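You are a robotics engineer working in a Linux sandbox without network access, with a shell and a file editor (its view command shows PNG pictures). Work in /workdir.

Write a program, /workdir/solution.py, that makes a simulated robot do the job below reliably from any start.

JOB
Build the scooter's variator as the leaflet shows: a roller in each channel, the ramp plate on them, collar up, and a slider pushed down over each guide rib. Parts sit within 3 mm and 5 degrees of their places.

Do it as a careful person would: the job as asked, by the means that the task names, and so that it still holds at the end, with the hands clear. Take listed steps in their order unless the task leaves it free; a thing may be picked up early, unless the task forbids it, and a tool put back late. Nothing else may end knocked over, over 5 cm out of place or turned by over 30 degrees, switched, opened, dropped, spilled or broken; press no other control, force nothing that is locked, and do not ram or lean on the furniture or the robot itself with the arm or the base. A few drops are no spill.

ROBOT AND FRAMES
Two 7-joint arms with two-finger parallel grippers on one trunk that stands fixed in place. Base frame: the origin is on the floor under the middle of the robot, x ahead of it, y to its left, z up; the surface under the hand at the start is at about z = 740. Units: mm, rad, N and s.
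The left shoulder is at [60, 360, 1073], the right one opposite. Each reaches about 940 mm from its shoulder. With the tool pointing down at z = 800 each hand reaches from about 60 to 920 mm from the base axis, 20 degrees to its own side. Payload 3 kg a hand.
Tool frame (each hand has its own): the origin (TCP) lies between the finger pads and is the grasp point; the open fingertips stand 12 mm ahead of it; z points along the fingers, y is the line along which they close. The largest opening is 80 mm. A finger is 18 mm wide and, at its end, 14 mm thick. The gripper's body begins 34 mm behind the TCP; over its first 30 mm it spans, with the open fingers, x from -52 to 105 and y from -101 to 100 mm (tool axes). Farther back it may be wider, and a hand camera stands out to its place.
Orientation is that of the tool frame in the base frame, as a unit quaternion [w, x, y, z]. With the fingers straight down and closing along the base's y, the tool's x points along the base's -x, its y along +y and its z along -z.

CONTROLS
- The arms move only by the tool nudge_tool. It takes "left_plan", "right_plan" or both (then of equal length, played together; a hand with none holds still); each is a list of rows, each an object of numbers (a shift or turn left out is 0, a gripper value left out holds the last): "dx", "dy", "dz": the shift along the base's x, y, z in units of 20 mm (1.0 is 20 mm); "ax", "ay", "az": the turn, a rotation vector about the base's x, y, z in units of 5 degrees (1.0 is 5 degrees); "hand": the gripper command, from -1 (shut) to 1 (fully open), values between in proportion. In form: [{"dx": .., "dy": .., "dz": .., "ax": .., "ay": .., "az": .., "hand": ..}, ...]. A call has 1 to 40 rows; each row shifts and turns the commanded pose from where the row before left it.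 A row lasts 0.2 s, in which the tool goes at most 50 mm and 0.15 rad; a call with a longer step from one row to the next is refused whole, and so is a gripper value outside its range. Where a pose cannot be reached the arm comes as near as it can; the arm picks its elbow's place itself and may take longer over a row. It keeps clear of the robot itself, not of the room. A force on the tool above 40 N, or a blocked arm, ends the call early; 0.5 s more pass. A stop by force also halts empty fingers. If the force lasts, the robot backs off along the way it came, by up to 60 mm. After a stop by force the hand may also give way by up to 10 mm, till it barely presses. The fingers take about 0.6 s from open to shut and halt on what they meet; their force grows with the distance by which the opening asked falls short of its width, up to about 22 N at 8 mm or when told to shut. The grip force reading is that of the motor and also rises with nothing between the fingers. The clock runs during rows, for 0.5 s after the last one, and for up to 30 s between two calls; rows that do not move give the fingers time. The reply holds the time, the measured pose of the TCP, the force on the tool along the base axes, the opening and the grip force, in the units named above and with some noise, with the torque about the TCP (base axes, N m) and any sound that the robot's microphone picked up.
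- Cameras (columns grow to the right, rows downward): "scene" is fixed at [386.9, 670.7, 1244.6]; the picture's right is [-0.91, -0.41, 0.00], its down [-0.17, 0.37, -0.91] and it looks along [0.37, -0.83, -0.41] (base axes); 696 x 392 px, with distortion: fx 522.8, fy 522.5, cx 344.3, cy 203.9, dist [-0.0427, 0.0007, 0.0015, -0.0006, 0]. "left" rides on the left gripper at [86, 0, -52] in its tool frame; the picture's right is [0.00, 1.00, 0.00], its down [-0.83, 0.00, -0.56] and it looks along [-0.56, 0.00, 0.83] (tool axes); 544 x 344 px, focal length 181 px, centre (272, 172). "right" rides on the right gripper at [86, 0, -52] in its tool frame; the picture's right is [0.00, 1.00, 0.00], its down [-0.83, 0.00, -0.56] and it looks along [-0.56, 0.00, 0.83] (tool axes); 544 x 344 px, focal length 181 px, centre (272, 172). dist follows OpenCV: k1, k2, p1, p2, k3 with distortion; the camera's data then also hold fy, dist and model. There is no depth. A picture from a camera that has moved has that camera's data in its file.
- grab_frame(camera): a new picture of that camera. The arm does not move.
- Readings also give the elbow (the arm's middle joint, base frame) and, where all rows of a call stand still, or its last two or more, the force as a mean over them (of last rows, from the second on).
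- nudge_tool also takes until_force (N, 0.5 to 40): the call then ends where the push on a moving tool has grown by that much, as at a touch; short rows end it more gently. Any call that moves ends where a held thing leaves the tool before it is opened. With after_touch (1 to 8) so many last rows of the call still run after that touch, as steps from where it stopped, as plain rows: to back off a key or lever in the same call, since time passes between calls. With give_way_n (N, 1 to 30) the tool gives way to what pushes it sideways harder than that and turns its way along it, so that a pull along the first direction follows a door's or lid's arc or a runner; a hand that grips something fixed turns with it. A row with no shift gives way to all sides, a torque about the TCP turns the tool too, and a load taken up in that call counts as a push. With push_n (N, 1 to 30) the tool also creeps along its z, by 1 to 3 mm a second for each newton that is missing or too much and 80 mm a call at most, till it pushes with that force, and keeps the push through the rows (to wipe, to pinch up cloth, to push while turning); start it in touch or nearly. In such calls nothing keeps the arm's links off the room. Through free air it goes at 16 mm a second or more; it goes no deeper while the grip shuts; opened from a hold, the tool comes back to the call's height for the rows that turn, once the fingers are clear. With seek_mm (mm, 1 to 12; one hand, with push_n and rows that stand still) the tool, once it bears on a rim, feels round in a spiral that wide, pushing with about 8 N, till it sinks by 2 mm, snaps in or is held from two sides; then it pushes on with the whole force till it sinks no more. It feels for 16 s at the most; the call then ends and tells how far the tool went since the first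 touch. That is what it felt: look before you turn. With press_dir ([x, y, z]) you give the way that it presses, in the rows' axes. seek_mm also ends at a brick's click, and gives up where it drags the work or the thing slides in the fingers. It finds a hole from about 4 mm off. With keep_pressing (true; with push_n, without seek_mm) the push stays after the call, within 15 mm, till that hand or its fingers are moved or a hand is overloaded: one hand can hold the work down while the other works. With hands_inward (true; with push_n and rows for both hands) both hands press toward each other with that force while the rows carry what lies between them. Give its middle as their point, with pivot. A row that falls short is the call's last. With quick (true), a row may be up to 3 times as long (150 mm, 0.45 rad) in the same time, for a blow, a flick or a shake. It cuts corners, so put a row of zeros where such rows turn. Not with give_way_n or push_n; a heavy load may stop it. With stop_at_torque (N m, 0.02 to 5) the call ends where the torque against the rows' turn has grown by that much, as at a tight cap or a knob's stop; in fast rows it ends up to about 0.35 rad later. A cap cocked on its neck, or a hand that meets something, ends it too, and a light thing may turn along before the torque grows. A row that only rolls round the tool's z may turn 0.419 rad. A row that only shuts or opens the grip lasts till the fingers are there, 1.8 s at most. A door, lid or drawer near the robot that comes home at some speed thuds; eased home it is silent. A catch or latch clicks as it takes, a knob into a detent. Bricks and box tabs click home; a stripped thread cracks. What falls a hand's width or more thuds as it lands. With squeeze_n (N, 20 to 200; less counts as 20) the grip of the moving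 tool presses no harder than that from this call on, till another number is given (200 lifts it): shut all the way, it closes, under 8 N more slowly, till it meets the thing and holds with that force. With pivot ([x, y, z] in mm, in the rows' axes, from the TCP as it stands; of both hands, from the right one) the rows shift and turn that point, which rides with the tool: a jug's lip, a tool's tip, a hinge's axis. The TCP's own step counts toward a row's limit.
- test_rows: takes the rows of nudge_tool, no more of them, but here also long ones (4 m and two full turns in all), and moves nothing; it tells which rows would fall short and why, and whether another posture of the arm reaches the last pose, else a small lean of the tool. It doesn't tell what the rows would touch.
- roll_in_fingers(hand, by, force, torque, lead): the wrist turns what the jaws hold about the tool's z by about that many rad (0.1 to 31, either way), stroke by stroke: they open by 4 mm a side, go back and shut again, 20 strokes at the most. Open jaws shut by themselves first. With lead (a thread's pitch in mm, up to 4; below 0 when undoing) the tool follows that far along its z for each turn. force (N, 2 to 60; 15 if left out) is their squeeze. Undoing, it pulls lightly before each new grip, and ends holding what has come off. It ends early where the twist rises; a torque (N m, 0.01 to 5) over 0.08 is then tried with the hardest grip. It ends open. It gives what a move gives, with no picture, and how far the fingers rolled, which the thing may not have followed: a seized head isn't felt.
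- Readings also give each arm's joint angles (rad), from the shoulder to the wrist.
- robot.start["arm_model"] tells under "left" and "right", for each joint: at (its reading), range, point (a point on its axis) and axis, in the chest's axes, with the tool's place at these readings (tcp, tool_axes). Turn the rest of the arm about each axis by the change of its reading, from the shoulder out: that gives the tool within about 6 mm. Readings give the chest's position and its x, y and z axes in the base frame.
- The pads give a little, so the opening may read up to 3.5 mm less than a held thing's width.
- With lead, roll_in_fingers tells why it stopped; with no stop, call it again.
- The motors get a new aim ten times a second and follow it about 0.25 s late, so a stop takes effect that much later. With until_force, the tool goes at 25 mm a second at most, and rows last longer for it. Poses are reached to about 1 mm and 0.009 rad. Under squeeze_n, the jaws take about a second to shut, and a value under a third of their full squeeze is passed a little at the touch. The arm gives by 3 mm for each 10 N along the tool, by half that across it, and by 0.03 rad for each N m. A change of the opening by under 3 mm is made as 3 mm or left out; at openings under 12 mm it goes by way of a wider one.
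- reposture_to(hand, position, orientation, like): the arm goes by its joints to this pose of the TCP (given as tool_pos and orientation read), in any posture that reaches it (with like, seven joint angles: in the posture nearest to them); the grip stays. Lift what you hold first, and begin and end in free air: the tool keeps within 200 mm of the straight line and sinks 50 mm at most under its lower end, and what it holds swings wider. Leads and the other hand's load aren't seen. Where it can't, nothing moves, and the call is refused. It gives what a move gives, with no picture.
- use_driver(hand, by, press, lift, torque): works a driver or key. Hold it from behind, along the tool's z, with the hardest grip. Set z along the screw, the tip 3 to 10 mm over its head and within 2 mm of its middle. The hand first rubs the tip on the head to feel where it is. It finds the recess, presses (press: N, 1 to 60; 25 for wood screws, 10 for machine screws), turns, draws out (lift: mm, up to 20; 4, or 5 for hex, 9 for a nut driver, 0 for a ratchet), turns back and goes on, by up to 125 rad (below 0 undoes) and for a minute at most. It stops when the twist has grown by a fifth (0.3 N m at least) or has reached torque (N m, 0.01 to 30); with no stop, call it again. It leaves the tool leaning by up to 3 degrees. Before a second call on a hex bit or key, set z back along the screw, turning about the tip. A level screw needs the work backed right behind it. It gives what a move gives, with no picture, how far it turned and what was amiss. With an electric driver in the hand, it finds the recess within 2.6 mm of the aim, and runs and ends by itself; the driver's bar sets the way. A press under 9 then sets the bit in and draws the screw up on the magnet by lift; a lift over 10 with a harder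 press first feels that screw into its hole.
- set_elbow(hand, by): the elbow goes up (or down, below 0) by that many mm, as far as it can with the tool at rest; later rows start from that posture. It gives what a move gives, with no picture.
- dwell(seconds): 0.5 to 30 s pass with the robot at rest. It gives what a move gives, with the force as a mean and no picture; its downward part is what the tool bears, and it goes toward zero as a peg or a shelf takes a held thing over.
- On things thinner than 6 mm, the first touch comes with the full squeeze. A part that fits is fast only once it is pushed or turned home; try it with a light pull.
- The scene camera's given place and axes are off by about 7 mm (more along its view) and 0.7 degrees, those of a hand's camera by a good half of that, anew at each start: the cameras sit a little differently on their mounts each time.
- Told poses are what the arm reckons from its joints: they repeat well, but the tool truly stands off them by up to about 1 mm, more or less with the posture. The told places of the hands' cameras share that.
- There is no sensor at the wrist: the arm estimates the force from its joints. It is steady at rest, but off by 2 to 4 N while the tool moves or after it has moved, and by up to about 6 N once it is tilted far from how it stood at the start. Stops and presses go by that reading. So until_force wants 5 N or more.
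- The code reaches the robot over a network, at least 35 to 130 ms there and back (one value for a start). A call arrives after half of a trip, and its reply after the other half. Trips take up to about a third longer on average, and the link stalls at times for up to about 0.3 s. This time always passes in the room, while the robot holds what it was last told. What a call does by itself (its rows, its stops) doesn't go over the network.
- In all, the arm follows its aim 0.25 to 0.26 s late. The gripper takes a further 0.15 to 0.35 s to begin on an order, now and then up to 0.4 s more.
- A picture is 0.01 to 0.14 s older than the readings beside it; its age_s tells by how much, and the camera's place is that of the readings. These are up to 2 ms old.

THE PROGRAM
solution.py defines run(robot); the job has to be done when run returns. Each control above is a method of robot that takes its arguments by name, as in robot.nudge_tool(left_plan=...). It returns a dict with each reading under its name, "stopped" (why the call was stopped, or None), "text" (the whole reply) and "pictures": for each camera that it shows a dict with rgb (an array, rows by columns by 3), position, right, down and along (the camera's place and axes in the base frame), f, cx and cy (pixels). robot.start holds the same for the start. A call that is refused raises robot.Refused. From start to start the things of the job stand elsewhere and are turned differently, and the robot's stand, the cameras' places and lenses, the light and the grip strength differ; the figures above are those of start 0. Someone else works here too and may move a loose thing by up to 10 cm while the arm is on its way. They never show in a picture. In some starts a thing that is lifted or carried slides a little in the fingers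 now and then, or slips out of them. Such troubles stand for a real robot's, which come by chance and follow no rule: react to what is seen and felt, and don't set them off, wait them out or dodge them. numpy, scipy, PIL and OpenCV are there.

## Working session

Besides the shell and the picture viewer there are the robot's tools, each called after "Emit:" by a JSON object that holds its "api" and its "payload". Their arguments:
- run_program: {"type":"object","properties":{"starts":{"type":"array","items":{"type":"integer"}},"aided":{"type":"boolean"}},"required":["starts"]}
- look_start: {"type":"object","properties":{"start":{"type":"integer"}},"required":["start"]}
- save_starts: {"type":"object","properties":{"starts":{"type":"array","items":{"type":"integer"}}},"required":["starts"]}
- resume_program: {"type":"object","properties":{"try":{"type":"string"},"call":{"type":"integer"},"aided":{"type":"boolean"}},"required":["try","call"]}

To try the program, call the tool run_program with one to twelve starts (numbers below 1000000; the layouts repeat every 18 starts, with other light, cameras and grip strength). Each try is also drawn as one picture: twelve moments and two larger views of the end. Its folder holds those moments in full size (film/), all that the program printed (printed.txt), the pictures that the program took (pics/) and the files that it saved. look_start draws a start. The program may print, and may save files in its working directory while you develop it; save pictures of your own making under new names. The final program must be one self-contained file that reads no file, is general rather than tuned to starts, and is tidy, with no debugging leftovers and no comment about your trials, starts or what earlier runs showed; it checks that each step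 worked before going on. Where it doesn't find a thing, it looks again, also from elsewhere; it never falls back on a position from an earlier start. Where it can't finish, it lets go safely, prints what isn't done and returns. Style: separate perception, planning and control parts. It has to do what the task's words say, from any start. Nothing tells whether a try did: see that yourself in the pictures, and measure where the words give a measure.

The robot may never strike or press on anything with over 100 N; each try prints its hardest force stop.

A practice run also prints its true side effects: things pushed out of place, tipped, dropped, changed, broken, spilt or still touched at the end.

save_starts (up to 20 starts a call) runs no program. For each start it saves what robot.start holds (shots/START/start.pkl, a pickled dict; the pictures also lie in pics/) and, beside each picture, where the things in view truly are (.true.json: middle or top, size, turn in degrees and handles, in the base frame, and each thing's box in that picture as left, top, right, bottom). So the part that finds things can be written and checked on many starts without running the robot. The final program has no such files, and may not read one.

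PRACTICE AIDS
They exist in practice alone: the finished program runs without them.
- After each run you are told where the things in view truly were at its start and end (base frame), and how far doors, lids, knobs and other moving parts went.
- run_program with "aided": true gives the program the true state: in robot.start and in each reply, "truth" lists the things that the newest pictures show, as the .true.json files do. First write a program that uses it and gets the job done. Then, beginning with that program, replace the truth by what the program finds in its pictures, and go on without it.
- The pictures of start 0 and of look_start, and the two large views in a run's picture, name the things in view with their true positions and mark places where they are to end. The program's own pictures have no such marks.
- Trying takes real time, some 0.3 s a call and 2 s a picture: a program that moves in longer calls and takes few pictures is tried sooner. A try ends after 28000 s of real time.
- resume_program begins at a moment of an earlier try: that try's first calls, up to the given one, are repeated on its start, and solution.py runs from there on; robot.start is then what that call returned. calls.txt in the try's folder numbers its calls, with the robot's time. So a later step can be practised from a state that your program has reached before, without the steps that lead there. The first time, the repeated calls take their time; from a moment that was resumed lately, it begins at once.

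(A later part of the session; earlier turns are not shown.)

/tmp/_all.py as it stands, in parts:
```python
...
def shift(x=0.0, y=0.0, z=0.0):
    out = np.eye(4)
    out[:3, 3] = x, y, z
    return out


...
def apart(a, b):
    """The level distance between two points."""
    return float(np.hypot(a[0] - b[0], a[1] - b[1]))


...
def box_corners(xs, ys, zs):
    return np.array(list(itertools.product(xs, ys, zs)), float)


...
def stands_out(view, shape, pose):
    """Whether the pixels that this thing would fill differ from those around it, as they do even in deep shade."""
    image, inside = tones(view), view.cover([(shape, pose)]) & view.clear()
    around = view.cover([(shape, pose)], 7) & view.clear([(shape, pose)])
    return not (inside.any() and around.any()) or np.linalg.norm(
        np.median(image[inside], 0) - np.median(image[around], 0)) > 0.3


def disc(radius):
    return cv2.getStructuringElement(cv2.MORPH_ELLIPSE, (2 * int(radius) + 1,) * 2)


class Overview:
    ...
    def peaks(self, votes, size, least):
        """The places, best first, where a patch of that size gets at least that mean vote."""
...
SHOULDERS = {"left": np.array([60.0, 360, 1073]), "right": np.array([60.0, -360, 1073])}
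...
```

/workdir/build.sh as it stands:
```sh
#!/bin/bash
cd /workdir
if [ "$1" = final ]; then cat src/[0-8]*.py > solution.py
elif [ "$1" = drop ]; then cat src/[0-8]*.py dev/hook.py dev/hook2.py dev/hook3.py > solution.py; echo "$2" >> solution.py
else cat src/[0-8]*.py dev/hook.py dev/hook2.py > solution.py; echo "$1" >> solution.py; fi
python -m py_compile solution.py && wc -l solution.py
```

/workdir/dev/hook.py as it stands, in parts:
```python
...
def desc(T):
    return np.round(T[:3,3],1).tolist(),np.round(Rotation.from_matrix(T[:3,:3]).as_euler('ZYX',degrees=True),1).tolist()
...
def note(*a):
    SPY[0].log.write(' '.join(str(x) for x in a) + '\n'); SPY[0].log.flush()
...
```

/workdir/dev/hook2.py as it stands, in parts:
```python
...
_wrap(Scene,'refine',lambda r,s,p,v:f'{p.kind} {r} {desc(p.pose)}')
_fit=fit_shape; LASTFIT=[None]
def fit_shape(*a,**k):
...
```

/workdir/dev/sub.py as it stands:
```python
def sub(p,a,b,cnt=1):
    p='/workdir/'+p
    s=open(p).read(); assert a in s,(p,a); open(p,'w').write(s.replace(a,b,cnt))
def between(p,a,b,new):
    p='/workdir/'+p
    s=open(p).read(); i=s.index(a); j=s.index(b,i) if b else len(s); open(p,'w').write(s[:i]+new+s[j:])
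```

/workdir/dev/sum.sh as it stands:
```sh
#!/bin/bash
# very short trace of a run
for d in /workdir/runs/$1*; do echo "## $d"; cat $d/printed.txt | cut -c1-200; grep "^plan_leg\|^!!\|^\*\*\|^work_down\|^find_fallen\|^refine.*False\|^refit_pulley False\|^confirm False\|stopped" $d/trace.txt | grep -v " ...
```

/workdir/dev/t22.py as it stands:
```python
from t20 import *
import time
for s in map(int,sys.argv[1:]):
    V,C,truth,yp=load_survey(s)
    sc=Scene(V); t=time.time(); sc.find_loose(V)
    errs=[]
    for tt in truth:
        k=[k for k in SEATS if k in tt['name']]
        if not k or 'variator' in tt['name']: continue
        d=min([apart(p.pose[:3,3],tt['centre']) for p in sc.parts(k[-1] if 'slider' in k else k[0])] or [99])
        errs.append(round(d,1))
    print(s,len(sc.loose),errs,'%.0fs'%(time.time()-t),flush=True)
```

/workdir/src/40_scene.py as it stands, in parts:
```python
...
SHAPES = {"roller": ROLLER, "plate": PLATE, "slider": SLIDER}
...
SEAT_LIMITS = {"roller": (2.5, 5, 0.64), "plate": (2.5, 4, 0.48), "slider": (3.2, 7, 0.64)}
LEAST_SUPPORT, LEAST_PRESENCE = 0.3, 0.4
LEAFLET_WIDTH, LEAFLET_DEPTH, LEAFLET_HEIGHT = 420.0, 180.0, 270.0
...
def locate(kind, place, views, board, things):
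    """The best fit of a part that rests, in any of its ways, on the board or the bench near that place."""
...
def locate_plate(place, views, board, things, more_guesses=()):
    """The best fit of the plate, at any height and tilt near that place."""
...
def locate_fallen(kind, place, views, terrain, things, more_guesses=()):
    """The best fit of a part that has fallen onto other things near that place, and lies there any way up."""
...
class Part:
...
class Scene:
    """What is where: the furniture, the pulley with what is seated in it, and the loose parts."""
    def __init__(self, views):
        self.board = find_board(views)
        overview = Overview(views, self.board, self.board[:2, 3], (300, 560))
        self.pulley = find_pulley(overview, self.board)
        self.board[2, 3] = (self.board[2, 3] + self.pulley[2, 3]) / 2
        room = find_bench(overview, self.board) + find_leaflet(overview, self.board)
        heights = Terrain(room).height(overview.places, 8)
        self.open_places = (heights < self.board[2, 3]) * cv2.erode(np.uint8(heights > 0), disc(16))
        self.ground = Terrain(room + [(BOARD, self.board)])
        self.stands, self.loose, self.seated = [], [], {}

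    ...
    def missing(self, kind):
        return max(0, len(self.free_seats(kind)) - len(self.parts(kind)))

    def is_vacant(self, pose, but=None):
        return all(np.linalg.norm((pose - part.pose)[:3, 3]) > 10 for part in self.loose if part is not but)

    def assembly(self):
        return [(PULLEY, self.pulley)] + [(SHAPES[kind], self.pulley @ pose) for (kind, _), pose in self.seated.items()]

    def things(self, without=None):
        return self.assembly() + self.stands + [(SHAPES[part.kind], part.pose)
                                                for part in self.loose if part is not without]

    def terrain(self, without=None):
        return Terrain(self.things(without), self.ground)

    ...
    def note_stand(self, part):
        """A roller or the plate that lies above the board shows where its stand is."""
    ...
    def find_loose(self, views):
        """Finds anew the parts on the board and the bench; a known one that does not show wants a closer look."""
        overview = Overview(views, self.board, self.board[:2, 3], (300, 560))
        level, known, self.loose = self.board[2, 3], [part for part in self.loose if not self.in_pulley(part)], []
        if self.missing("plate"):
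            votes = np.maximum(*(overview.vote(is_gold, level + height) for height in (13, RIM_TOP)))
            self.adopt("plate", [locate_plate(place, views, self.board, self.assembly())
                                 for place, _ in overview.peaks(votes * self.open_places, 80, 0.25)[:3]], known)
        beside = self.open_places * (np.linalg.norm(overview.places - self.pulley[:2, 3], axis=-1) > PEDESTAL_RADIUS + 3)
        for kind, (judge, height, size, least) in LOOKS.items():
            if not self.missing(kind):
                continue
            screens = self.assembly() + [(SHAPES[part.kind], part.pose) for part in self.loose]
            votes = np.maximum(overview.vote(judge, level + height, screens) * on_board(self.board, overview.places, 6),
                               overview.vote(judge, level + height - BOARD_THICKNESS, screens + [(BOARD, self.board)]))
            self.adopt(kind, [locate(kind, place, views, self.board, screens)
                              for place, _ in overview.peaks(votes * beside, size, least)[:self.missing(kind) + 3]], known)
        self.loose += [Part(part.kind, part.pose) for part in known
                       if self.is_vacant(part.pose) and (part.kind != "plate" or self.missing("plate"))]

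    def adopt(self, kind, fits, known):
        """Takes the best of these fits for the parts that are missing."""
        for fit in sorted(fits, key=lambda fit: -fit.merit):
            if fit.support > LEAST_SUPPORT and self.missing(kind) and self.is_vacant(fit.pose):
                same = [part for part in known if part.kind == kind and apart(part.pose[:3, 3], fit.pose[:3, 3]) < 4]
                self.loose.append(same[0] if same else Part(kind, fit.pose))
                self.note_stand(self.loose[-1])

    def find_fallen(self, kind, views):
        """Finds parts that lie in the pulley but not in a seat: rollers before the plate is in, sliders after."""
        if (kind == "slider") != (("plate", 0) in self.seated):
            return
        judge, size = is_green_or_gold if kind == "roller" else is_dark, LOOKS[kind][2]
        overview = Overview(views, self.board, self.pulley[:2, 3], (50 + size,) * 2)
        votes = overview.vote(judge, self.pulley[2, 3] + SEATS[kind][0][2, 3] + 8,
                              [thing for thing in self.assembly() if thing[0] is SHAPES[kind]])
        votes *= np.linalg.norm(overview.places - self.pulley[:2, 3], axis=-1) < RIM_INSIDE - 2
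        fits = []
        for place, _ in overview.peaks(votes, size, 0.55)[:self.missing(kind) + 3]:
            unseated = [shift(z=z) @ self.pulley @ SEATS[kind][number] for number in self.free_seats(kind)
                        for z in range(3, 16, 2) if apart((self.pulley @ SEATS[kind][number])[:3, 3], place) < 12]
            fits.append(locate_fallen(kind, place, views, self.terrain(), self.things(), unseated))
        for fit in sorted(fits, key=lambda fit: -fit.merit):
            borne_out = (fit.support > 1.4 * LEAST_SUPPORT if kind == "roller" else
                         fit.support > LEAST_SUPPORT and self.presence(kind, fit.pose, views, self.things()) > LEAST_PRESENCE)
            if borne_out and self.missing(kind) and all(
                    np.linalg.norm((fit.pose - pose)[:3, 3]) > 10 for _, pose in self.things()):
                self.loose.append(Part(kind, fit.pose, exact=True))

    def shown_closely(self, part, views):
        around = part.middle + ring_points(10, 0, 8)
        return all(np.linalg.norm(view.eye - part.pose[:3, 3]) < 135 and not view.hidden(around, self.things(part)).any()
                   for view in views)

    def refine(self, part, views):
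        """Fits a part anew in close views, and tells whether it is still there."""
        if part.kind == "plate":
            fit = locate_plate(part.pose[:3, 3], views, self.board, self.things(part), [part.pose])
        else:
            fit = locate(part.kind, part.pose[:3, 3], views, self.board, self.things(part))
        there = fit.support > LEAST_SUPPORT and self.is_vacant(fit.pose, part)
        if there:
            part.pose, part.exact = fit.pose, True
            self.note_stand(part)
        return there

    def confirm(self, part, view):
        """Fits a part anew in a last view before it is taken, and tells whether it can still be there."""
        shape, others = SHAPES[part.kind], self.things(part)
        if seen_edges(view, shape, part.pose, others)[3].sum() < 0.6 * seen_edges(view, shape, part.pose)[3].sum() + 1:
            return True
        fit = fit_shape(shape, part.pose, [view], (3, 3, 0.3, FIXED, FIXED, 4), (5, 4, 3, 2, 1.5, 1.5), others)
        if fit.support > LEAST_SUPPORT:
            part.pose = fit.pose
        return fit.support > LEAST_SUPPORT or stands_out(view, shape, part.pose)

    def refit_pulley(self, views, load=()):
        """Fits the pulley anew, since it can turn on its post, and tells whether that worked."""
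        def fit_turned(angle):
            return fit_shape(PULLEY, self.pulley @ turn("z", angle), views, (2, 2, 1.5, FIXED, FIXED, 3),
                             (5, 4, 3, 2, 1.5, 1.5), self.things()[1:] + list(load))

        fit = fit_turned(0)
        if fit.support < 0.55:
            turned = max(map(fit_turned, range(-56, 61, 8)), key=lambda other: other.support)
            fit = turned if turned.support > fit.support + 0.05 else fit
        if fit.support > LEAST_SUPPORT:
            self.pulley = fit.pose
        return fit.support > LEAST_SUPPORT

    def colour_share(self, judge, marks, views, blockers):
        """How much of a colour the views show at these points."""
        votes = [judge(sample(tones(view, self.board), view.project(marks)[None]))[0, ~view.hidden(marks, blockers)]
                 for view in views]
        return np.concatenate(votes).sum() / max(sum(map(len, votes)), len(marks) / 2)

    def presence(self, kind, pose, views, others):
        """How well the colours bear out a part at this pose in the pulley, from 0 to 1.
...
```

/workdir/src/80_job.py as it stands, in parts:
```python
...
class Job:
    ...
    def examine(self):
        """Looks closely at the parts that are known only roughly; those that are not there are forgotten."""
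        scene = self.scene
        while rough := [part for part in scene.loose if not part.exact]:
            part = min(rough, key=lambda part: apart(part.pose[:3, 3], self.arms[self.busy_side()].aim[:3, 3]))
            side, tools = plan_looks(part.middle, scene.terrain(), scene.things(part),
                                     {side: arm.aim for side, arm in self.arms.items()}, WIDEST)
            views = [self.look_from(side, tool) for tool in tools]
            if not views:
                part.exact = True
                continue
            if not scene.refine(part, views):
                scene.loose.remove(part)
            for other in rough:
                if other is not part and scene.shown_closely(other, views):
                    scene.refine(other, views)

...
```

```bash
cd /workdir/dev && cat > e.py <<'E'
from sub import *
sub('src/40_scene.py','LEAST_SUPPORT, LEAST_PRESENCE = 0.3, 0.4','LEAST_SUPPORT, GOOD_SUPPORT, LEAST_PRESENCE = 0.3, 0.55, 0.4')
sub('src/40_scene.py','if fit.support < 0.55:','if fit.support < GOOD_SUPPORT:')
sub('src/40_scene.py','''        self.open_places = (heights < self.board[2, 3]) * cv2.erode(np.uint8(heights > 0), disc(16))
''','''        in_reach = np.min([np.linalg.norm(overview.places - at[:2], axis=-1) for at in SHOULDERS.values()], 0) < 930
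        self.open_places = in_reach * (heights < self.board[2, 3]) * cv2.erode(np.uint8(heights > 0), disc(16))
''')
between('src/40_scene.py','''            self.adopt("plate", [locate_plate''','''        beside = self.open''','''            fits = [locate_plate(place, views, self.board, self.assembly())
                    for place, _ in overview.peaks(votes * self.open_places, 80, 0.25)[:3]]
            self.adopt("plate", [(fit.merit, fit.pose) for fit in fits if fit.support > LEAST_SUPPORT], known)
''')
between('src/40_scene.py','''            self.adopt(kind, [locate(kind''','''        self.loose += [Part''','''            fits = [(vote, locate(kind, place, views, self.board, screens))
                    for place, vote in overview.peaks(votes * beside, size, least)[:self.missing(kind) + 3]]
            self.adopt(kind, [(vote * fit.support, fit.pose) for vote, fit in fits], known)
''')
between('src/40_scene.py','    def adopt(self','    def find_fallen','''    def adopt(self, kind, sightings, known):
        """Takes the likeliest of these (likelihood, pose) pairs for the parts that are missing."""
        for _, pose in sorted(sightings, key=lambda sighting: -sighting[0]):
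            if self.missing(kind) and self.is_vacant(pose):
                same = [part for part in known if part.kind == kind and apart(part.pose[:3, 3], pose[:3, 3]) < 4]
                self.loose.append(same[0] if same else Part(kind, pose))

''')
between('src/40_scene.py','    def refine(self','    def confirm','''    def refine(self, part, views):
        """Fits a part anew in close views, and tells whether it is still there."""
        kind, others = part.kind, self.things(part)
        if kind == "plate":
            fit = locate_plate(part.pose[:3, 3], views, self.board, others, [part.pose])
        else:
            fit = locate(kind, part.pose[:3, 3], views, self.board, others)
            if fit.support < GOOD_SUPPORT:
                tilted = locate_fallen(kind, fit.pose[:3, 3], views, self.terrain(part), others)
                fit = tilted if tilted.support > fit.support + 0.12 else fit
        there = self.is_vacant(fit.pose, part) and self.bears_out(kind, fit, views)
        if there:
            part.pose, part.exact = fit.pose, True
            self.note_stand(part)
        return there

    def bears_out(self, kind, fit, views):
        """Whether close views show a part where this fit puts it, by its edges or else by its colour."""
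        if kind == "roller":
            return fit.support > GOOD_SUPPORT or self.presence(kind, shift(*fit.pose[:3, 3]) @ shift(z=-6), views, []) > 0.15
        return fit.support > LEAST_SUPPORT or all(stands_out(view, SHAPES[kind], fit.pose) for view in views)

''')
sub('src/80_job.py','''            if not views:
                part.exact = True
                continue
            if not scene.refine(part, views):
                scene.loose.remove(part)
            for other in rough:
                if other is not part and scene.shown_closely(other, views):''','''            if not (views and scene.refine(part, views)):
                scene.loose.remove(part)
            for other in rough:
                if views and other is not part and scene.shown_closely(other, views):''')
E
python e.py; grep -n "note_stand" ../src/*
```

```text
../src/40_scene.py:208:    def note_stand(self, part):
../src/40_scene.py:287:            self.note_stand(part)
```

```bash
cd /workdir/dev && cat > e.py <<'E'
from sub import *
sub('src/40_scene.py','''        for _, pose in sorted(sightings''','''        for likelihood, pose in sorted(sightings''')
sub('src/40_scene.py','''                self.loose.append(same[0] if same else Part(kind, pose))
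''','''                self.loose.append(same[0] if same else Part(kind, pose))
                if likelihood > LEAST_SUPPORT:
                    self.note_stand(self.loose[-1])
''')
sub('src/40_scene.py','[(fit.merit, fit.pose) for fit in fits if','[(fit.support, fit.pose) for fit in fits if')
sub('src/40_scene.py','''            return fit.support > GOOD_SUPPORT or self.presence(kind, shift(*fit.pose[:3, 3]) @ shift(z=-6), views, []) > 0.15
''','''            marks = fit.pose[:3, 3] + box_corners(*[(-5, -2.5, 0, 2.5, 5)] * 3)
            return fit.support > GOOD_SUPPORT or self.colour_share(is_green, marks, views, []) > 0.15
''')
sub('dev/hook2.py',"_fit=fit_shape;","""_br=Scene.bears_out
def _bo(s,k,fit,views):
    r=_br(s,k,fit,views); note('   bears_out',k,r,'sup %.2f'%fit.support,desc(fit.pose)); return r
Scene.bears_out=_bo
_fit=fit_shape;""")
E
python e.py; cd ..; ./build.sh pass; cd dev; (timeout 560 python -u t22.py 0 1 2 3 4 5 6 7 8 > /tmp/o1 &  timeout 560 python -u t22.py 9 10 11 12 13 14 15 16 17 > /tmp/o2; wait); cat /tmp/o1 /tmp/o2
```

```text
2067 solution.py
0 10 [0.2, 0.2, 0.1, 0.2, 0.1, 0.4, 0.2, 0.1, 0.2, 0.7] 8s
1 10 [0.4, 0.6, 0.5, 0.6, 0.7, 0.9, 0.3, 0.6, 0.7, 0.6] 7s
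2 10 [0.6, 0.3, 0.8, 0.3, 0.7, 1.2, 1.1, 1.3, 0.2, 0.5] 7s
3 10 [0.5, 0.6, 0.6, 0.9, 1.1, 0.9, 0.7, 0.5, 1.1, 0.6] 6s
4 10 [0.3, 0.6, 0.7, 0.4, 0.6, 0.9, 0.9, 0.6, 0.2, 0.6] 6s
5 10 [1.2, 1.0, 0.7, 1.1, 1.1, 1.2, 0.5, 1.1, 1.4, 0.7] 7s
6 10 [1.5, 1.6, 1.4, 1.6, 1.5, 2.3, 1.4, 1.3, 1.1, 0.4] 6s
7 10 [1.2, 0.9, 1.1, 0.8, 0.7, 1.1, 1.6, 1.1, 1.5, 0.9] 7s
8 10 [3.5, 3.1, 1.0, 1.1, 1.1, 1.4, 1.2, 0.1, 0.2, 1.1] 7s
9 10 [0.4, 0.5, 0.5, 0.3, 0.3, 0.3, 1.2, 0.4, 1.5, 1.3] 7s
10 10 [0.5, 0.2, 0.3, 0.4, 0.5, 0.6, 0.5, 1.0, 0.2, 4.0] 8s
11 10 [0.8, 0.3, 0.3, 0.4, 0.6, 0.4, 0.7, 0.4, 0.3, 0.3] 7s
12 10 [0.1, 0.3, 0.3, 0.4, 0.3, 0.4, 0.4, 0.7, 0.3, 0.5] 6s
13 10 [0.3, 0.4, 0.7, 0.1, 0.3, 0.6, 0.7, 0.3, 0.7, 0.4] 6s
14 10 [0.3, 0.2, 0.2, 0.2, 0.2, 0.3, 0.7, 0.3, 0.8, 0.5] 6s
15 10 [0.5, 0.6, 0.7, 0.4, 0.6, 0.6, 0.7, 0.4, 0.7, 0.5] 8s
16 10 [0.6, 0.5, 0.5, 0.7, 0.5, 0.6, 0.4, 1.0, 0.4, 0.8] 6s
17 10 [0.9, 0.6, 0.8, 0.4, 0.3, 0.5, 0.1, 1.5, 1.0, 1.0] 6s
```

Emit:
{"api": "run_program", "payload": {"starts": [7,8,13,17], "aided": true}}

```text
start 7: the program ran to its end; ended at 1126 s after 538 calls; force stops 0; side effects: none; picture: runs/029_start7/film.png
truly, at the start (base frame, mm): roller weight middle [799.0, 155.0, 768.0], turned -90.0 degrees; roller weight middle [799.0, 100.0, 768.0], turned -90.0 degrees; roller weight middle [799.0, 45.0, 768.0], turned -90.0 degrees; roller weight middle [719.0, 155.0, 768.0], turned -90.0 degrees; roller weight middle [719.0, 100.0, 768.0], turned -90.0 degrees; roller weight middle [719.0, 45.0, 768.0], turned -90.0 degrees; ramp plate middle [804.0, -215.0, 771.0], turned -50.0 degrees; guide slider middle [630.0, -305.0, 762.0], turned -102.0 degrees; guide slider middle [890.0, -214.0, 762.0], turned -31.0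 degrees; guide slider middle [575.0, -68.0, 746.0], turned -12.0 degrees; variator pulley middle [769.0, -50.0, 799.0], turned -90.0 degrees; variator board middle [744.0, -50.0, 780.0], turned -90.0 degrees
truly, at the end (base frame, mm): ramp plate middle [787.0, -54.0, 814.0], turned -93.0 degrees; guide slider middle [748.0, -53.0, 810.0], turned 177.0 degrees; guide slider middle [807.0, -22.0, 810.0], turned 58.0 degrees; guide slider middle [804.0, -88.0, 810.0], turned -62.0 degrees
Setback: no roller is to be had.
Setback: the slider slipped out of the fingers.
Setback: no plate is to be had.
Setback: there is no way to take hold of the plate.
Setback: the hand touched something on its way down to the plate.
Setback: the plate is stuck.
Not done; these are not in their places: 1 of 1 plate(s).
calls 538 real 931 cpu 237

start 8: the program ran to its end; ended at 1358 s after 676 calls; force stops 0; side effects: none; picture: runs/029_start8/film.png
truly, at the start (base frame, mm): roller weight middle [799.0, 55.0, 768.0], turned -90.0 degrees; roller weight middle [799.0, 0.0, 768.0], turned -90.0 degrees; roller weight middle [799.0, -55.0, 768.0], turned -90.0 degrees; roller weight middle [719.0, 55.0, 768.0], turned -90.0 degrees; roller weight middle [719.0, 0.0, 768.0], turned -90.0 degrees; roller weight middle [719.0, -55.0, 768.0], turned -90.0 degrees; ramp plate middle [804.0, -315.0, 771.0], turned -50.0 degrees; guide slider middle [564.0, -408.0, 748.0], turned 108.0 degrees; guide slider middle [710.0, -410.0, 762.0], turned -64.0 degrees; guide slider middle [670.0, -24.0, 762.0], turned 154.0 degrees
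truly, at the end (base frame, mm): ramp plate middle [768.0, -135.0, 814.0], turned 11.0 degrees; guide slider middle [732.0, -123.0, 810.0], turned 163.0 degrees; guide slider middle [776.0, -172.0, 810.0], turned -78.0 degrees; guide slider middle [797.0, -110.0, 810.0], turned 42.0 degrees
Setback: the slider did not go down its rib.
Setback: the slider does not sit in its place.
Setback: the plate is stuck.
Setback: the right arm did not get there (stopped in row 2 (right hand): the force on the tool changed by as much as was asked; the commanded pose now lies on the row's line, as far along as the tool got).
Setback: there is no way to take hold of the plate.
Not done; these are not in their places: 1 of 1 plate(s), 1 of 3 slider(s).
calls 676 real 1179 cpu 262

start 13: the program ran to its end; ended at 1024 s after 472 calls; force stops 0; side effects: none; picture: runs/029_start13/film.png
truly, at the start (base frame, mm): roller weight middle [799.0, 105.0, 768.0], turned -90.0 degrees; roller weight middle [799.0, 50.0, 768.0], turned -90.0 degrees; roller weight middle [799.0, -5.0, 768.0], turned -90.0 degrees; roller weight middle [719.0, 105.0, 768.0], turned -90.0 degrees; roller weight middle [719.0, 50.0, 768.0], turned -90.0 degrees; roller weight middle [719.0, -5.0, 768.0], turned -90.0 degrees; ramp plate middle [804.0, -265.0, 771.0], turned -50.0 degrees; guide slider middle [622.0, 21.0, 762.0], turned -105.0 degrees; guide slider middle [631.0, -74.0, 762.0], turned 100.0 degrees; guide slider middle [909.0, -231.0, 746.0], turned -135.0 degrees; variator pulley middle [769.0, -100.0, 799.0], turned -90.0 degrees; variator board middle [744.0, -100.0, 780.0], turned -90.0 degrees
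truly, at the end (base frame, mm): ramp plate middle [769.0, -100.0, 814.0], turned 25.0 degrees; guide slider middle [622.0, 21.0, 762.0], turned -105.0 degrees; guide slider middle [667.0, -148.0, 760.0], turned 116.0 degrees; guide slider middle [909.0, -231.0, 746.0], turned -135.0 degrees
Setback: the slider did not go down its rib.
Setback: there is no way to take hold of the plate.
Setback: there is no way to take hold of the plate.
Setback: there is no way to take hold of the plate.
Setback: there is no way to take hold of the plate.
Not done; these are not in their places: 1 of 1 plate(s), 3 of 3 slider(s).
calls 472 real 894 cpu 263

start 17: the program ran to its end; ended at 1615 s after 763 calls; force stops 0; side effects: none; picture: runs/029_start17/film.png
truly, at the start (base frame, mm): roller weight middle [799.0, 155.0, 768.0], turned -90.0 degrees; roller weight middle [799.0, 100.0, 768.0], turned -90.0 degrees; roller weight middle [799.0, 45.0, 768.0], turned -90.0 degrees; roller weight middle [719.0, 155.0, 768.0], turned -90.0 degrees; roller weight middle [719.0, 100.0, 768.0], turned -90.0 degrees; roller weight middle [719.0, 45.0, 768.0], turned -90.0 degrees; ramp plate middle [804.0, -215.0, 771.0], turned -50.0 degrees; guide slider middle [601.0, -79.0, 762.0], turned 143.0 degrees; guide slider middle [639.0, -17.0, 762.0], turned 67.0 degrees; guide slider middle [586.0, 21.0, 748.0], turned 176.0 degrees
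truly, at the end (base frame, mm): ramp plate middle [773.0, -47.0, 814.0], turned 34.0 degrees; guide slider middle [735.0, -49.0, 810.0], turned -176.0 degrees; guide slider middle [642.0, -14.0, 762.0], turned 66.0 degrees; guide slider middle [586.0, 21.0, 748.0], turned 176.0 degrees
Setback: no roller is to be had.
Setback: the fingers did not get hold of the roller.
Setback: the slider does not sit in its place.
Setback: there is no way to take hold of the plate.
Setback: the plate is stuck.
Setback: the plate is stuck.
Setback: the plate is stuck.
Not done; these are not in their places: 1 of 1 plate(s), 3 of 3 slider(s).
calls 763 real 1286 cpu 369
```

```bash
cd /workdir && dev/sum.sh 029_start13 200; dev/sum.sh 029_start7 200
```

```text
## /workdir/runs/029_start13
Setback: the slider did not go down its rib.
Setback: there is no way to take hold of the plate.
Setback: there is no way to take hold of the plate.
Setback: there is no way to take hold of the plate.
Setback: there is no way to take hold of the plate.
Not done; these are not in their places: 1 of 1 plate(s), 3 of 3 slider(s).
calls 472 real 894 cpu 263
roller left w14 from ([799.3, -5.8, 768.6], [89.1, 0, 0]) seat 4 cost 13.2 lean 25->-35 target [ 793. -114.  804.]  (4.0s)
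** reposture #85 right [0.065, -0.497, 091, 2.595, 045, 1.038, 0.12] None
roller left w14 from ([799.0, 104.5, 768.8], [89.7, 0, 0]) seat 1 cost 10.4 lean -0->10 target [745. -86. 806.]  (2.9s)
roller right w14 from ([719.0, 104.7, 768.6], [91.6, 0, 0]) seat 0 cost 10.1 lean 10->0 target [771. -73. 805.]  (2.2s)
roller right w14 from ([718.7, 49.5, 768.5], [90.4, 0, 0]) seat 5 cost 9.2 lean -0->-0 target [794. -88. 805.]  (1.6s)
roller right w14 from ([718.6, -5.5, 768.7], [90.1, 0, 0]) seat 2 cost 9.2 lean 0->-0 target [ 744. -112.  805.]  
roller left w14 from ([798.7, 49.5, 768.7], [90.7, 0, 0]) seat None cost 14.5 lean 10->-0 target [719.  -5. 769.]  (7.8s)
roller right w14 from ([718.0, -5.5, 768.5], [90.0, 0, 0]) seat 3 cost 9.2 lean -0->0 target [ 767. -128.  805.]  
** reposture #200 left [0.059, -0.494, 094, 2.595, 047, 1.031, 0.122] None
plate right w28 from ([803.6, -265.7, 764.2], [100.1, 0, 0]) seat 0 cost 4.9 lean -0->-0 target [ 769. -100.  807.]  
  #238 t432.0 r n13 d[0.0, 0, -8.0]  {'until_force': 6} -> [768.9, -99.9, 825.4] F[-0.1, 0, -0.2] gap 26.9 22.6 j3 0.1 stopped in row 11 (right hand):  
work_down True [-0.6 -0.   0.3] 
slider right w17 from ([631.3, -74.5, 763.2], [100.1, 0, 0]) seat 1 cost 6.6 lean -7->-7 target [731. -97. 811.]  
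work_down False [0.3 0.2 2.9] 
refine slider False ([631.3, -74.8, 763.3], [100.0, 0, 0]) (2.8s)
find_fallen slider [([769.5, -100.5, 807.0], [54.9, 0, 0])] 
!! plan_leg there is no way to take hold of the plate
!! plan_leg there is no way to take hold of the plate
** reposture #416 left [0.063, -0.494, 087, 2.594, 058, 1.038, 0.113] None
!! plan_leg there is no way to take hold of the plate
** reposture #458 right [0.059, -0.487, 094, 2.592, 047, 1.042, 0.122] None
!! plan_leg there is no way to take hold of the plate
## /workdir/runs/029_start7
Setback: no roller is to be had.
Setback: the slider slipped out of the fingers.
Setback: no plate is to be had.
Setback: there is no way to take hold of the plate.
Setback: the hand touched something on its way down to the plate.
Setback: the plate is stuck.
Not done; these are not in their places: 1 of 1 plate(s).
calls 538 real 931 cpu 237
** reposture #60 left [0.063, -0.497, 093, 2.595, 045, 1.042, 0.12] None
** reposture #82 right [0.066, -0.496, 087, 2.594, 049, 1.037, 0.119] None
roller left w14 from ([798.7, 99.2, 768.5], [91.0, 0, 0]) seat 4 cost 9.5 lean -0->15 target [793. -65. 805.]  (4.0s)
roller right w14 from ([718.8, 154.1, 768.5], [90.5, 0, 0]) seat 3 cost 11.6 lean 25->-0 target [769. -78. 805.]  (3.1s)
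roller right w14 from ([718.5, 99.1, 768.4], [89.4, 0, 0]) seat 0 cost 8.2 lean 10->-0 target [770. -24. 804.]  (2.3s)
roller left w14 from ([798.9, 154.0, 768.4], [90.1, 0, 0]) seat 1 cost 9.6 lean 0->5 target [745. -38. 806.]  (1.9s)
roller right w14 from ([718.8, 44.2, 768.4], [90.1, 0, 0]) seat 2 cost 9.3 lean 0->-0 target [745. -64. 805.]  
roller left w14 from ([798.3, 44.4, 768.0], [90.2, 0, 0]) seat None cost 15.2 lean 10->-0 target [719.  44. 768.]  (7.4s)
roller right w14 from ([718.8, 44.0, 768.4], [90.0, 0, 0]) seat 5 cost 9.8 lean 0->-0 target [794. -38. 806.]  
plate right w28 from ([804.1, -216.2, 764.4], [100.0, 0, 0]) seat 0 cost 4.9 lean -0->0 target [770. -52. 807.]  
  #271 t513.5 r n13 d[0.0, 0, -8.0]  {'until_force': 6} -> [770.0, -50.8, 825.4] F[-0.1, -1.8, 1.4] gap 27.6 39.1 j3 0.1 stopped in row 12 (right hand):  
work_down True [-0.8 -0.1 -0.4] 
slider right w17 from ([890.3, -215.2, 763.2], [-30.9, 0, 0]) seat 0 cost 9.7 lean 23->22 target [789. -18. 811.]  
work_down True [ 0.6 -0.7 -0.5] 
slider right w17 from ([630.3, -306.2, 763.0], [-102.7, 0, 0]) seat 1 cost 5.0 lean -0->0 target [731. -51. 811.]  
work_down True [-0.  -0.4  0.2] 
slider right w17 from ([574.4, -68.7, 746.6], [-4.1, -90.0, 0]) seat None cost 20.1 lean 45->-45 target [616. -11. 763.]  (6.6s)
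slider right w17 from ([616.7, -12.1, 763.2], [149.8, 0, 0]) seat 2 cost 5.1 lean 0->-0 target [788. -85. 811.]  
  #354 t671.8 r n28 d[172.1, -73.7, 67.7]   -> [690.7, -42.5, 838.5] F[0.5, -2.0, 0.3] gap 0.0 30.1 j3 0.5 stopped in row 14 (right hand): the held thing left the tool 
!! aim_at_seat the slider slipped out of the fingers
** reposture #376 right [0.061, -0.496, 093, 2.597, 047, 1.037, 0.12] None
slider right w17 from ([683.2, -39.9, 762.9], [-152.1, 0, 0]) seat 2 cost 6.1 lean 8->7 target [788. -85. 811.]  
** reposture #390 left [0.065, -0.496, 093, 2.595, 042, 1.033, 0.122] None
work_down True [ 0.3 -0.1 -0.4] 
!! plan_leg there is no way to take hold of the plate
plate right w28 aside 3 from ([769.4, -51.0, 807.2], [64.2, 0, 0]) seat None cost 5.9 lean -0->-0 target [669. -11. 754.]  (44.5s)
  #491 t1000.3 r n6 d[0.0, 0, -14.0]  {'until_force': 8} -> [772.7, -49.6, 831.0] F[0.6, -2.2, 1.0] gap 40.9 0.1 j3 0.2 stopped in row 6 (right hand):  
** reposture #513 right [0.059, -0.496, 091, 2.595, 059, 1.037, 0.112] None
plate right w28 aside -23 from ([768.5, -50.2, 806.8], [57.3, 0, 0]) seat None cost 8.4 lean 0->0 target [669. -91. 754.]  (43.7s)
** reposture #527 left [0.059, -0.494, 094, 2.594, 047, 1.042, 0.122] None
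  #534 t1116.0 r n7 d[0.0, 0, 15.0]  {'until_force': 7} -> [788.2, -53.3, 828.2] F[-1.1, -1.1, -0.1] gap 26.7 38.6 j3 0.2 stopped in row 3 (right hand):  
```

```bash
cd /workdir && dev/sum.sh 029_start8 200; dev/sum.sh 029_start17 200
```

```text
## /workdir/runs/029_start8
Setback: the slider did not go down its rib.
Setback: the slider does not sit in its place.
Setback: the plate is stuck.
Setback: the right arm did not get there (stopped in row 2 (right hand): the force on the tool changed by as much as was asked; the commanded pose now lies on the row's line, as far along as the tool 
Setback: there is no way to take hold of the plate.
Not done; these are not in their places: 1 of 1 plate(s), 1 of 3 slider(s).
calls 676 real 1179 cpu 262
roller left w14 from ([799.9, 55.1, 769.3], [89.8, 0, 0]) seat 4 cost 12.7 lean 5->40 target [ 792. -163.  805.]  (3.8s)
** reposture #85 right [0.059, -0.49, 091, 2.592, 049, 1.044, 0.119] None
roller right w14 from ([799.3, -54.9, 769.2], [89.8, 0, 0]) seat 5 cost 11.0 lean 5->0 target [ 794. -138.  806.]  (2.9s)
roller right w14 from ([718.9, 54.8, 769.0], [89.0, 0, 0]) seat 0 cost 9.3 lean 0->0 target [ 769. -123.  805.]  (2.4s)
roller right w14 from ([719.5, -0.2, 769.0], [90.1, 0, 0]) seat 1 cost 9.2 lean 0->0 target [ 745. -136.  805.]  (2.2s)
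roller right w14 from ([719.7, -55.2, 769.3], [89.7, 0, 0]) seat 2 cost 9.2 lean 0->0 target [ 744. -163.  805.]  
roller left w18 from ([799.4, 0.1, 769.0], [86.6, 0, 0]) seat None cost 15.7 lean 7->7 target [720.  -0. 769.]  (8.0s)
roller right w14 from ([720.1, 0.1, 768.5], [90.8, 0, 0]) seat 3 cost 9.2 lean 0->0 target [ 767. -178.  804.]  
** reposture #211 left [0.059, -0.492, 093, 2.594, 052, 1.038, 0.12] None
plate right w28 from ([803.2, -314.6, 763.6], [100.3, 0, 0]) seat 0 cost 4.9 lean -0->0 target [ 768. -150.  807.]  
  #250 t438.1 r n13 d[0.0, 0, -8.0]  {'until_force': 6} -> [768.7, -150.0, 824.3] F[0.2, 0.5, -1.5] gap 27.0 21.8 j3 0.3 stopped in row 12 (right hand):  
work_down True [0.2 0.5 0.1] 
slider right w17 from ([709.9, -409.5, 762.6], [-63.2, 0, 0]) seat 2 cost 5.0 lean -0->0 target [ 786. -184.  810.]  
  #277 t484.1 r n17 d[0.0, 0, -15.0]  {'until_force': 12} -> [785.8, -182.0, 830.8] F[3.0, -1.1, 3.0] gap 16.5 21.9 j3 0.2 stopped in row 12 (right hand):  
work_down True [ 0.6  0.  -0. ] 
slider right w17 from ([670.5, -23.7, 763.8], [153.5, 0, 0]) seat 0 cost 5.0 lean -0->0 target [ 788. -117.  810.]  
work_down False [-0.1 -1.8  1.6] 
slider right w17 from ([670.5, -23.9, 763.3], [154.2, 0, 0]) seat 0 cost 5.0 lean -0->0 target [ 789. -116.  810.]  
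work_down True [-0.4 -1.2  0.3] 
slider right w12 from ([563.9, -407.0, 748.9], [108.5, 0, -90.0]) seat None cost 19.0 lean 45->-45 target [615.  10. 762.]  (7.1s)
slider right w17 from ([613.5, 10.3, 762.2], [60.9, 0, 0]) seat 1 cost 5.0 lean 0->-0 target [ 731. -147.  810.]  
work_down True [-0.1 -0.   1.5] 
refine slider False ([565.5, 174.0, 745.6], [-90.2, 90.0, 0]) (2.4s)
find_fallen slider [] 
** reposture #475 left [0.061, -0.49, 091, 2.59, 051, 1.042, 0.115] None
refine slider False ([690.1, 178.8, 748.2], [175.0, 0, 90.0]) (2.5s)
find_fallen slider [([768.7, -149.0, 806.3], [59.3, 0, 0])] 
refine slider False ([668.8, 181.9, 748.2], [145.0, 0, 90.0]) (2.4s)
find_fallen slider [([768.7, -148.8, 807.2], [62.7, -0.1, 2.1])] 
plate right w29 aside -23 from ([768.7, -148.8, 807.2], [62.7, -0.1, 2.1]) seat None cost 13.5 lean -48->-48 target [ 668. -110.  755.]  (40.9s)
  #546 t1053.1 r n7 d[0.0, 0, 15.0]  {'until_force': 7} -> [770.4, -133.5, 828.1] F[-0.1, 0.9, -2.8] gap 27.4 21.0 j3 0.1 stopped in row 4 (right hand):  
  #552 t1064.2 r n2 d[0.0, -0.5, -3.8]  {'until_force': 10} -> [711.3, -176.3, 828.5] F[0.4, -1.6, 2.5] gap 80.0 0.0 j3 0.3 stopped in row 2 (right hand):  
!! inspect the right arm did not get there (stopped in row 2 (right hand): ; the commanded pose now lies on the row's line, as far along as the tool got)
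!! take_stock the right arm did not get there (stopped in row 2 (right hand): ; the commanded pose now lies on the row's line, as far along as the tool got)
refit_pulley False ([767.8, -149.3, 749.5], [56.5, 0, 0]) sup 0.09 (2.3s)
refine slider False ([803.8, -115.8, 762.2], [31.7, 0, 90.0]) (6.6s)
find_fallen slider [([767.5, -134.5, 806.6], [39.5, 0, 0])] 
refit_pulley False ([767.8, -149.3, 749.5], [56.5, 0, 0]) sup 0.09 (2.7s)
** reposture #622 left [0.059, -0.494, 093, 2.594, 051, 1.042, 0.113] None
refine slider False ([767.7, -101.5, 759.8], [9.0, -90.0, 0]) (6.0s)
find_fallen slider [([767.4, -134.5, 806.4], [45.0, 0, 0])] 
refit_pulley False ([767.8, -149.3, 749.5], [56.5, 0, 0]) sup 0.09 (2.6s)
** reposture #655 right [0.058, -0.494, 094, 2.595, 051, 1.033, 0.113] None
refine slider False ([745.8, -106.8, 762.2], [139.2, 0, -90.0]) (6.1s)
find_fallen slider [([767.0, -134.2, 806.3], [31.5, 0, 0])] 
!! plan_leg there is no way to take hold of the plate
## /workdir/runs/029_start17
Setback: no roller is to be had.
Setback: the fingers did not get hold of the roller.
Setback: the slider does not sit in its place.
Setback: there is no way to take hold of the plate.
Setback: the plate is stuck.
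Setback: the plate is stuck.
Setback: the plate is stuck.
Not done; these are not in their places: 1 of 1 plate(s), 3 of 3 slider(s).
calls 763 real 1286 cpu 369
** reposture #75 left [0.058, -0.494, 094, 2.594, 052, 1.038, 0.113] None
roller left w14 from ([798.6, 44.9, 768.0], [90.1, 0, 0]) seat 5 cost 11.1 lean 10->-20 target [793. -36. 805.]  (4.0s)
roller right w14 from ([719.1, 155.0, 768.4], [89.8, 0, 0]) seat 4 cost 11.9 lean 25->0 target [792. -64. 805.]  (3.4s)
roller left w14 from ([798.9, 100.0, 768.2], [89.1, 0, 0]) seat 2 cost 9.4 lean -0->-10 target [746. -64. 805.]  (2.7s)
roller right w14 from ([718.9, 100.3, 768.6], [90.1, 0, 0]) seat 0 cost 10.2 lean 10->-0 target [768. -22. 805.]  (2.0s)
roller left w14 from ([799.0, 155.2, 767.9], [90.8, 0, 0]) seat 1 cost 9.5 lean 0->5 target [745. -37. 806.]  
roller right w14 from ([718.5, 45.0, 768.4], [90.3, 0, 0]) seat 3 cost 9.6 lean 0->5 target [770. -77. 805.]  
find_fallen roller [([768.0, -23.9, 809.3], [92.2, 0, 1.1])] (2.3s)
roller left w15 aside -3 from ([768.0, -23.9, 809.3], [92.2, 0, 1.1]) seat None cost 4.3 lean 6->6 target [669.  31. 764.]  (13.1s)
!! grip the fingers did not get hold of the roller
plate right w28 from ([804.2, -214.7, 765.0], [99.9, 0, 0]) seat 0 cost 4.9 lean 0->0 target [769. -50. 807.]  
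  #288 t552.6 r n13 d[0.0, 0, -8.0]  {'until_force': 6} -> [769.8, -50.2, 826.0] F[-2.1, 0.3, 0.3] gap 26.8 33.0 j3 0.5 stopped in row 11 (right hand):  
work_down True [ 0.3 -0.3  0.4] 
slider right w17 from ([600.8, -78.6, 762.9], [143.2, 0, 0]) seat 1 cost 5.0 lean -0->-0 target [731. -51. 811.]  
work_down True [ 0.3 -0.2  1.5] 
** reposture #353 right [0.066, -0.496, 087, 2.592, 049, 1.038, 0.117] None
find_fallen slider [([769.4, -50.1, 806.5], [61.5, 0, 0])] 
find_fallen slider [([769.8, -50.0, 807.3], [61.6, 0, 0])] 
find_fallen slider [([769.7, -50.1, 806.9], [61.5, 0, 0])] 
!! plan_leg there is no way to take hold of the plate
** reposture #446 left [0.065, -0.497, 087, 2.599, 052, 1.037, 0.117] None
find_fallen slider [([770.0, -50.0, 807.5], [61.5, 0, 0])] 
** reposture #478 right [0.058, -0.499, 094, 2.597, 056, 1.033, 0.11] None
find_fallen slider [([769.4, -49.9, 806.4], [61.6, 0, 0])] 
find_fallen slider [([769.8, -50.0, 807.5], [61.6, 0, 0])] 
plate right w28 aside 3 from ([769.8, -50.0, 807.5], [61.6, 0, 0]) seat None cost 5.9 lean 0->0 target [669. -89. 755.]  (45.2s)
  #535 t1086.9 r n7 d[0.0, 0, 15.0]  {'until_force': 7} -> [769.9, -48.8, 828.4] F[-0.4, -3.2, -2.8] gap 27.6 34.2 j3 0.1 stopped in row 4 (right hand):  
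find_fallen slider [([768.9, -49.2, 806.6], [64.0, 0, 0])] 
** reposture #592 left [0.063, -0.494, 087, 2.594, 049, 1.042, 0.117] None
find_fallen slider [([769.4, -49.0, 807.5], [63.9, 0, 0])] 
** reposture #624 right [0.056, -0.487, 093, 2.585, 051, 1.051, 0.119] None
find_fallen slider [([769.0, -49.0, 806.7], [64.0, 0, 0])] 
plate right w28 aside 7 from ([769.0, -49.0, 806.7], [64.0, 0, 0]) seat None cost 6.5 lean -0->-0 target [644.  71. 755.]  (49.4s)
  #644 t1342.5 r n7 d[0.0, 0, 15.0]  {'until_force': 7} -> [773.0, -47.8, 830.3] F[-2.0, 0.1, -1.3] gap 27.6 33.9 j3 0.1 stopped in row 6 (right hand):  
refit_pulley False ([769.5, -48.3, 747.7], [61.6, 0, 0]) sup 0.25 (2.3s)
** reposture #668 right [0.063, -0.49, 087, 2.594, 054, 1.037, 0.117] None
find_fallen slider [([771.9, -47.6, 806.9], [63.0, 0, 0])] 
** reposture #702 left [0.065, -0.492, 089, 2.594, 051, 1.037, 0.131] None
find_fallen slider [([772.5, -47.6, 807.6], [63.1, 0, 0])] 
find_fallen slider [([772.3, -47.5, 806.6], [63.1, 0, 0])] 
plate right w28 aside 3 from ([772.3, -47.5, 806.6], [63.1, 0, 0]) seat None cost 6.0 lean -0->-0 target [644.  71. 755.]  (45.6s)
  #759 t1604.7 r n7 d[0.0, 0, 15.0]  {'until_force': 7} -> [773.4, -46.8, 831.5] F[-3.6, -1.7, -3.7] gap 26.8 33.8 j3 0.4 stopped in row 6 (right hand):  
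```

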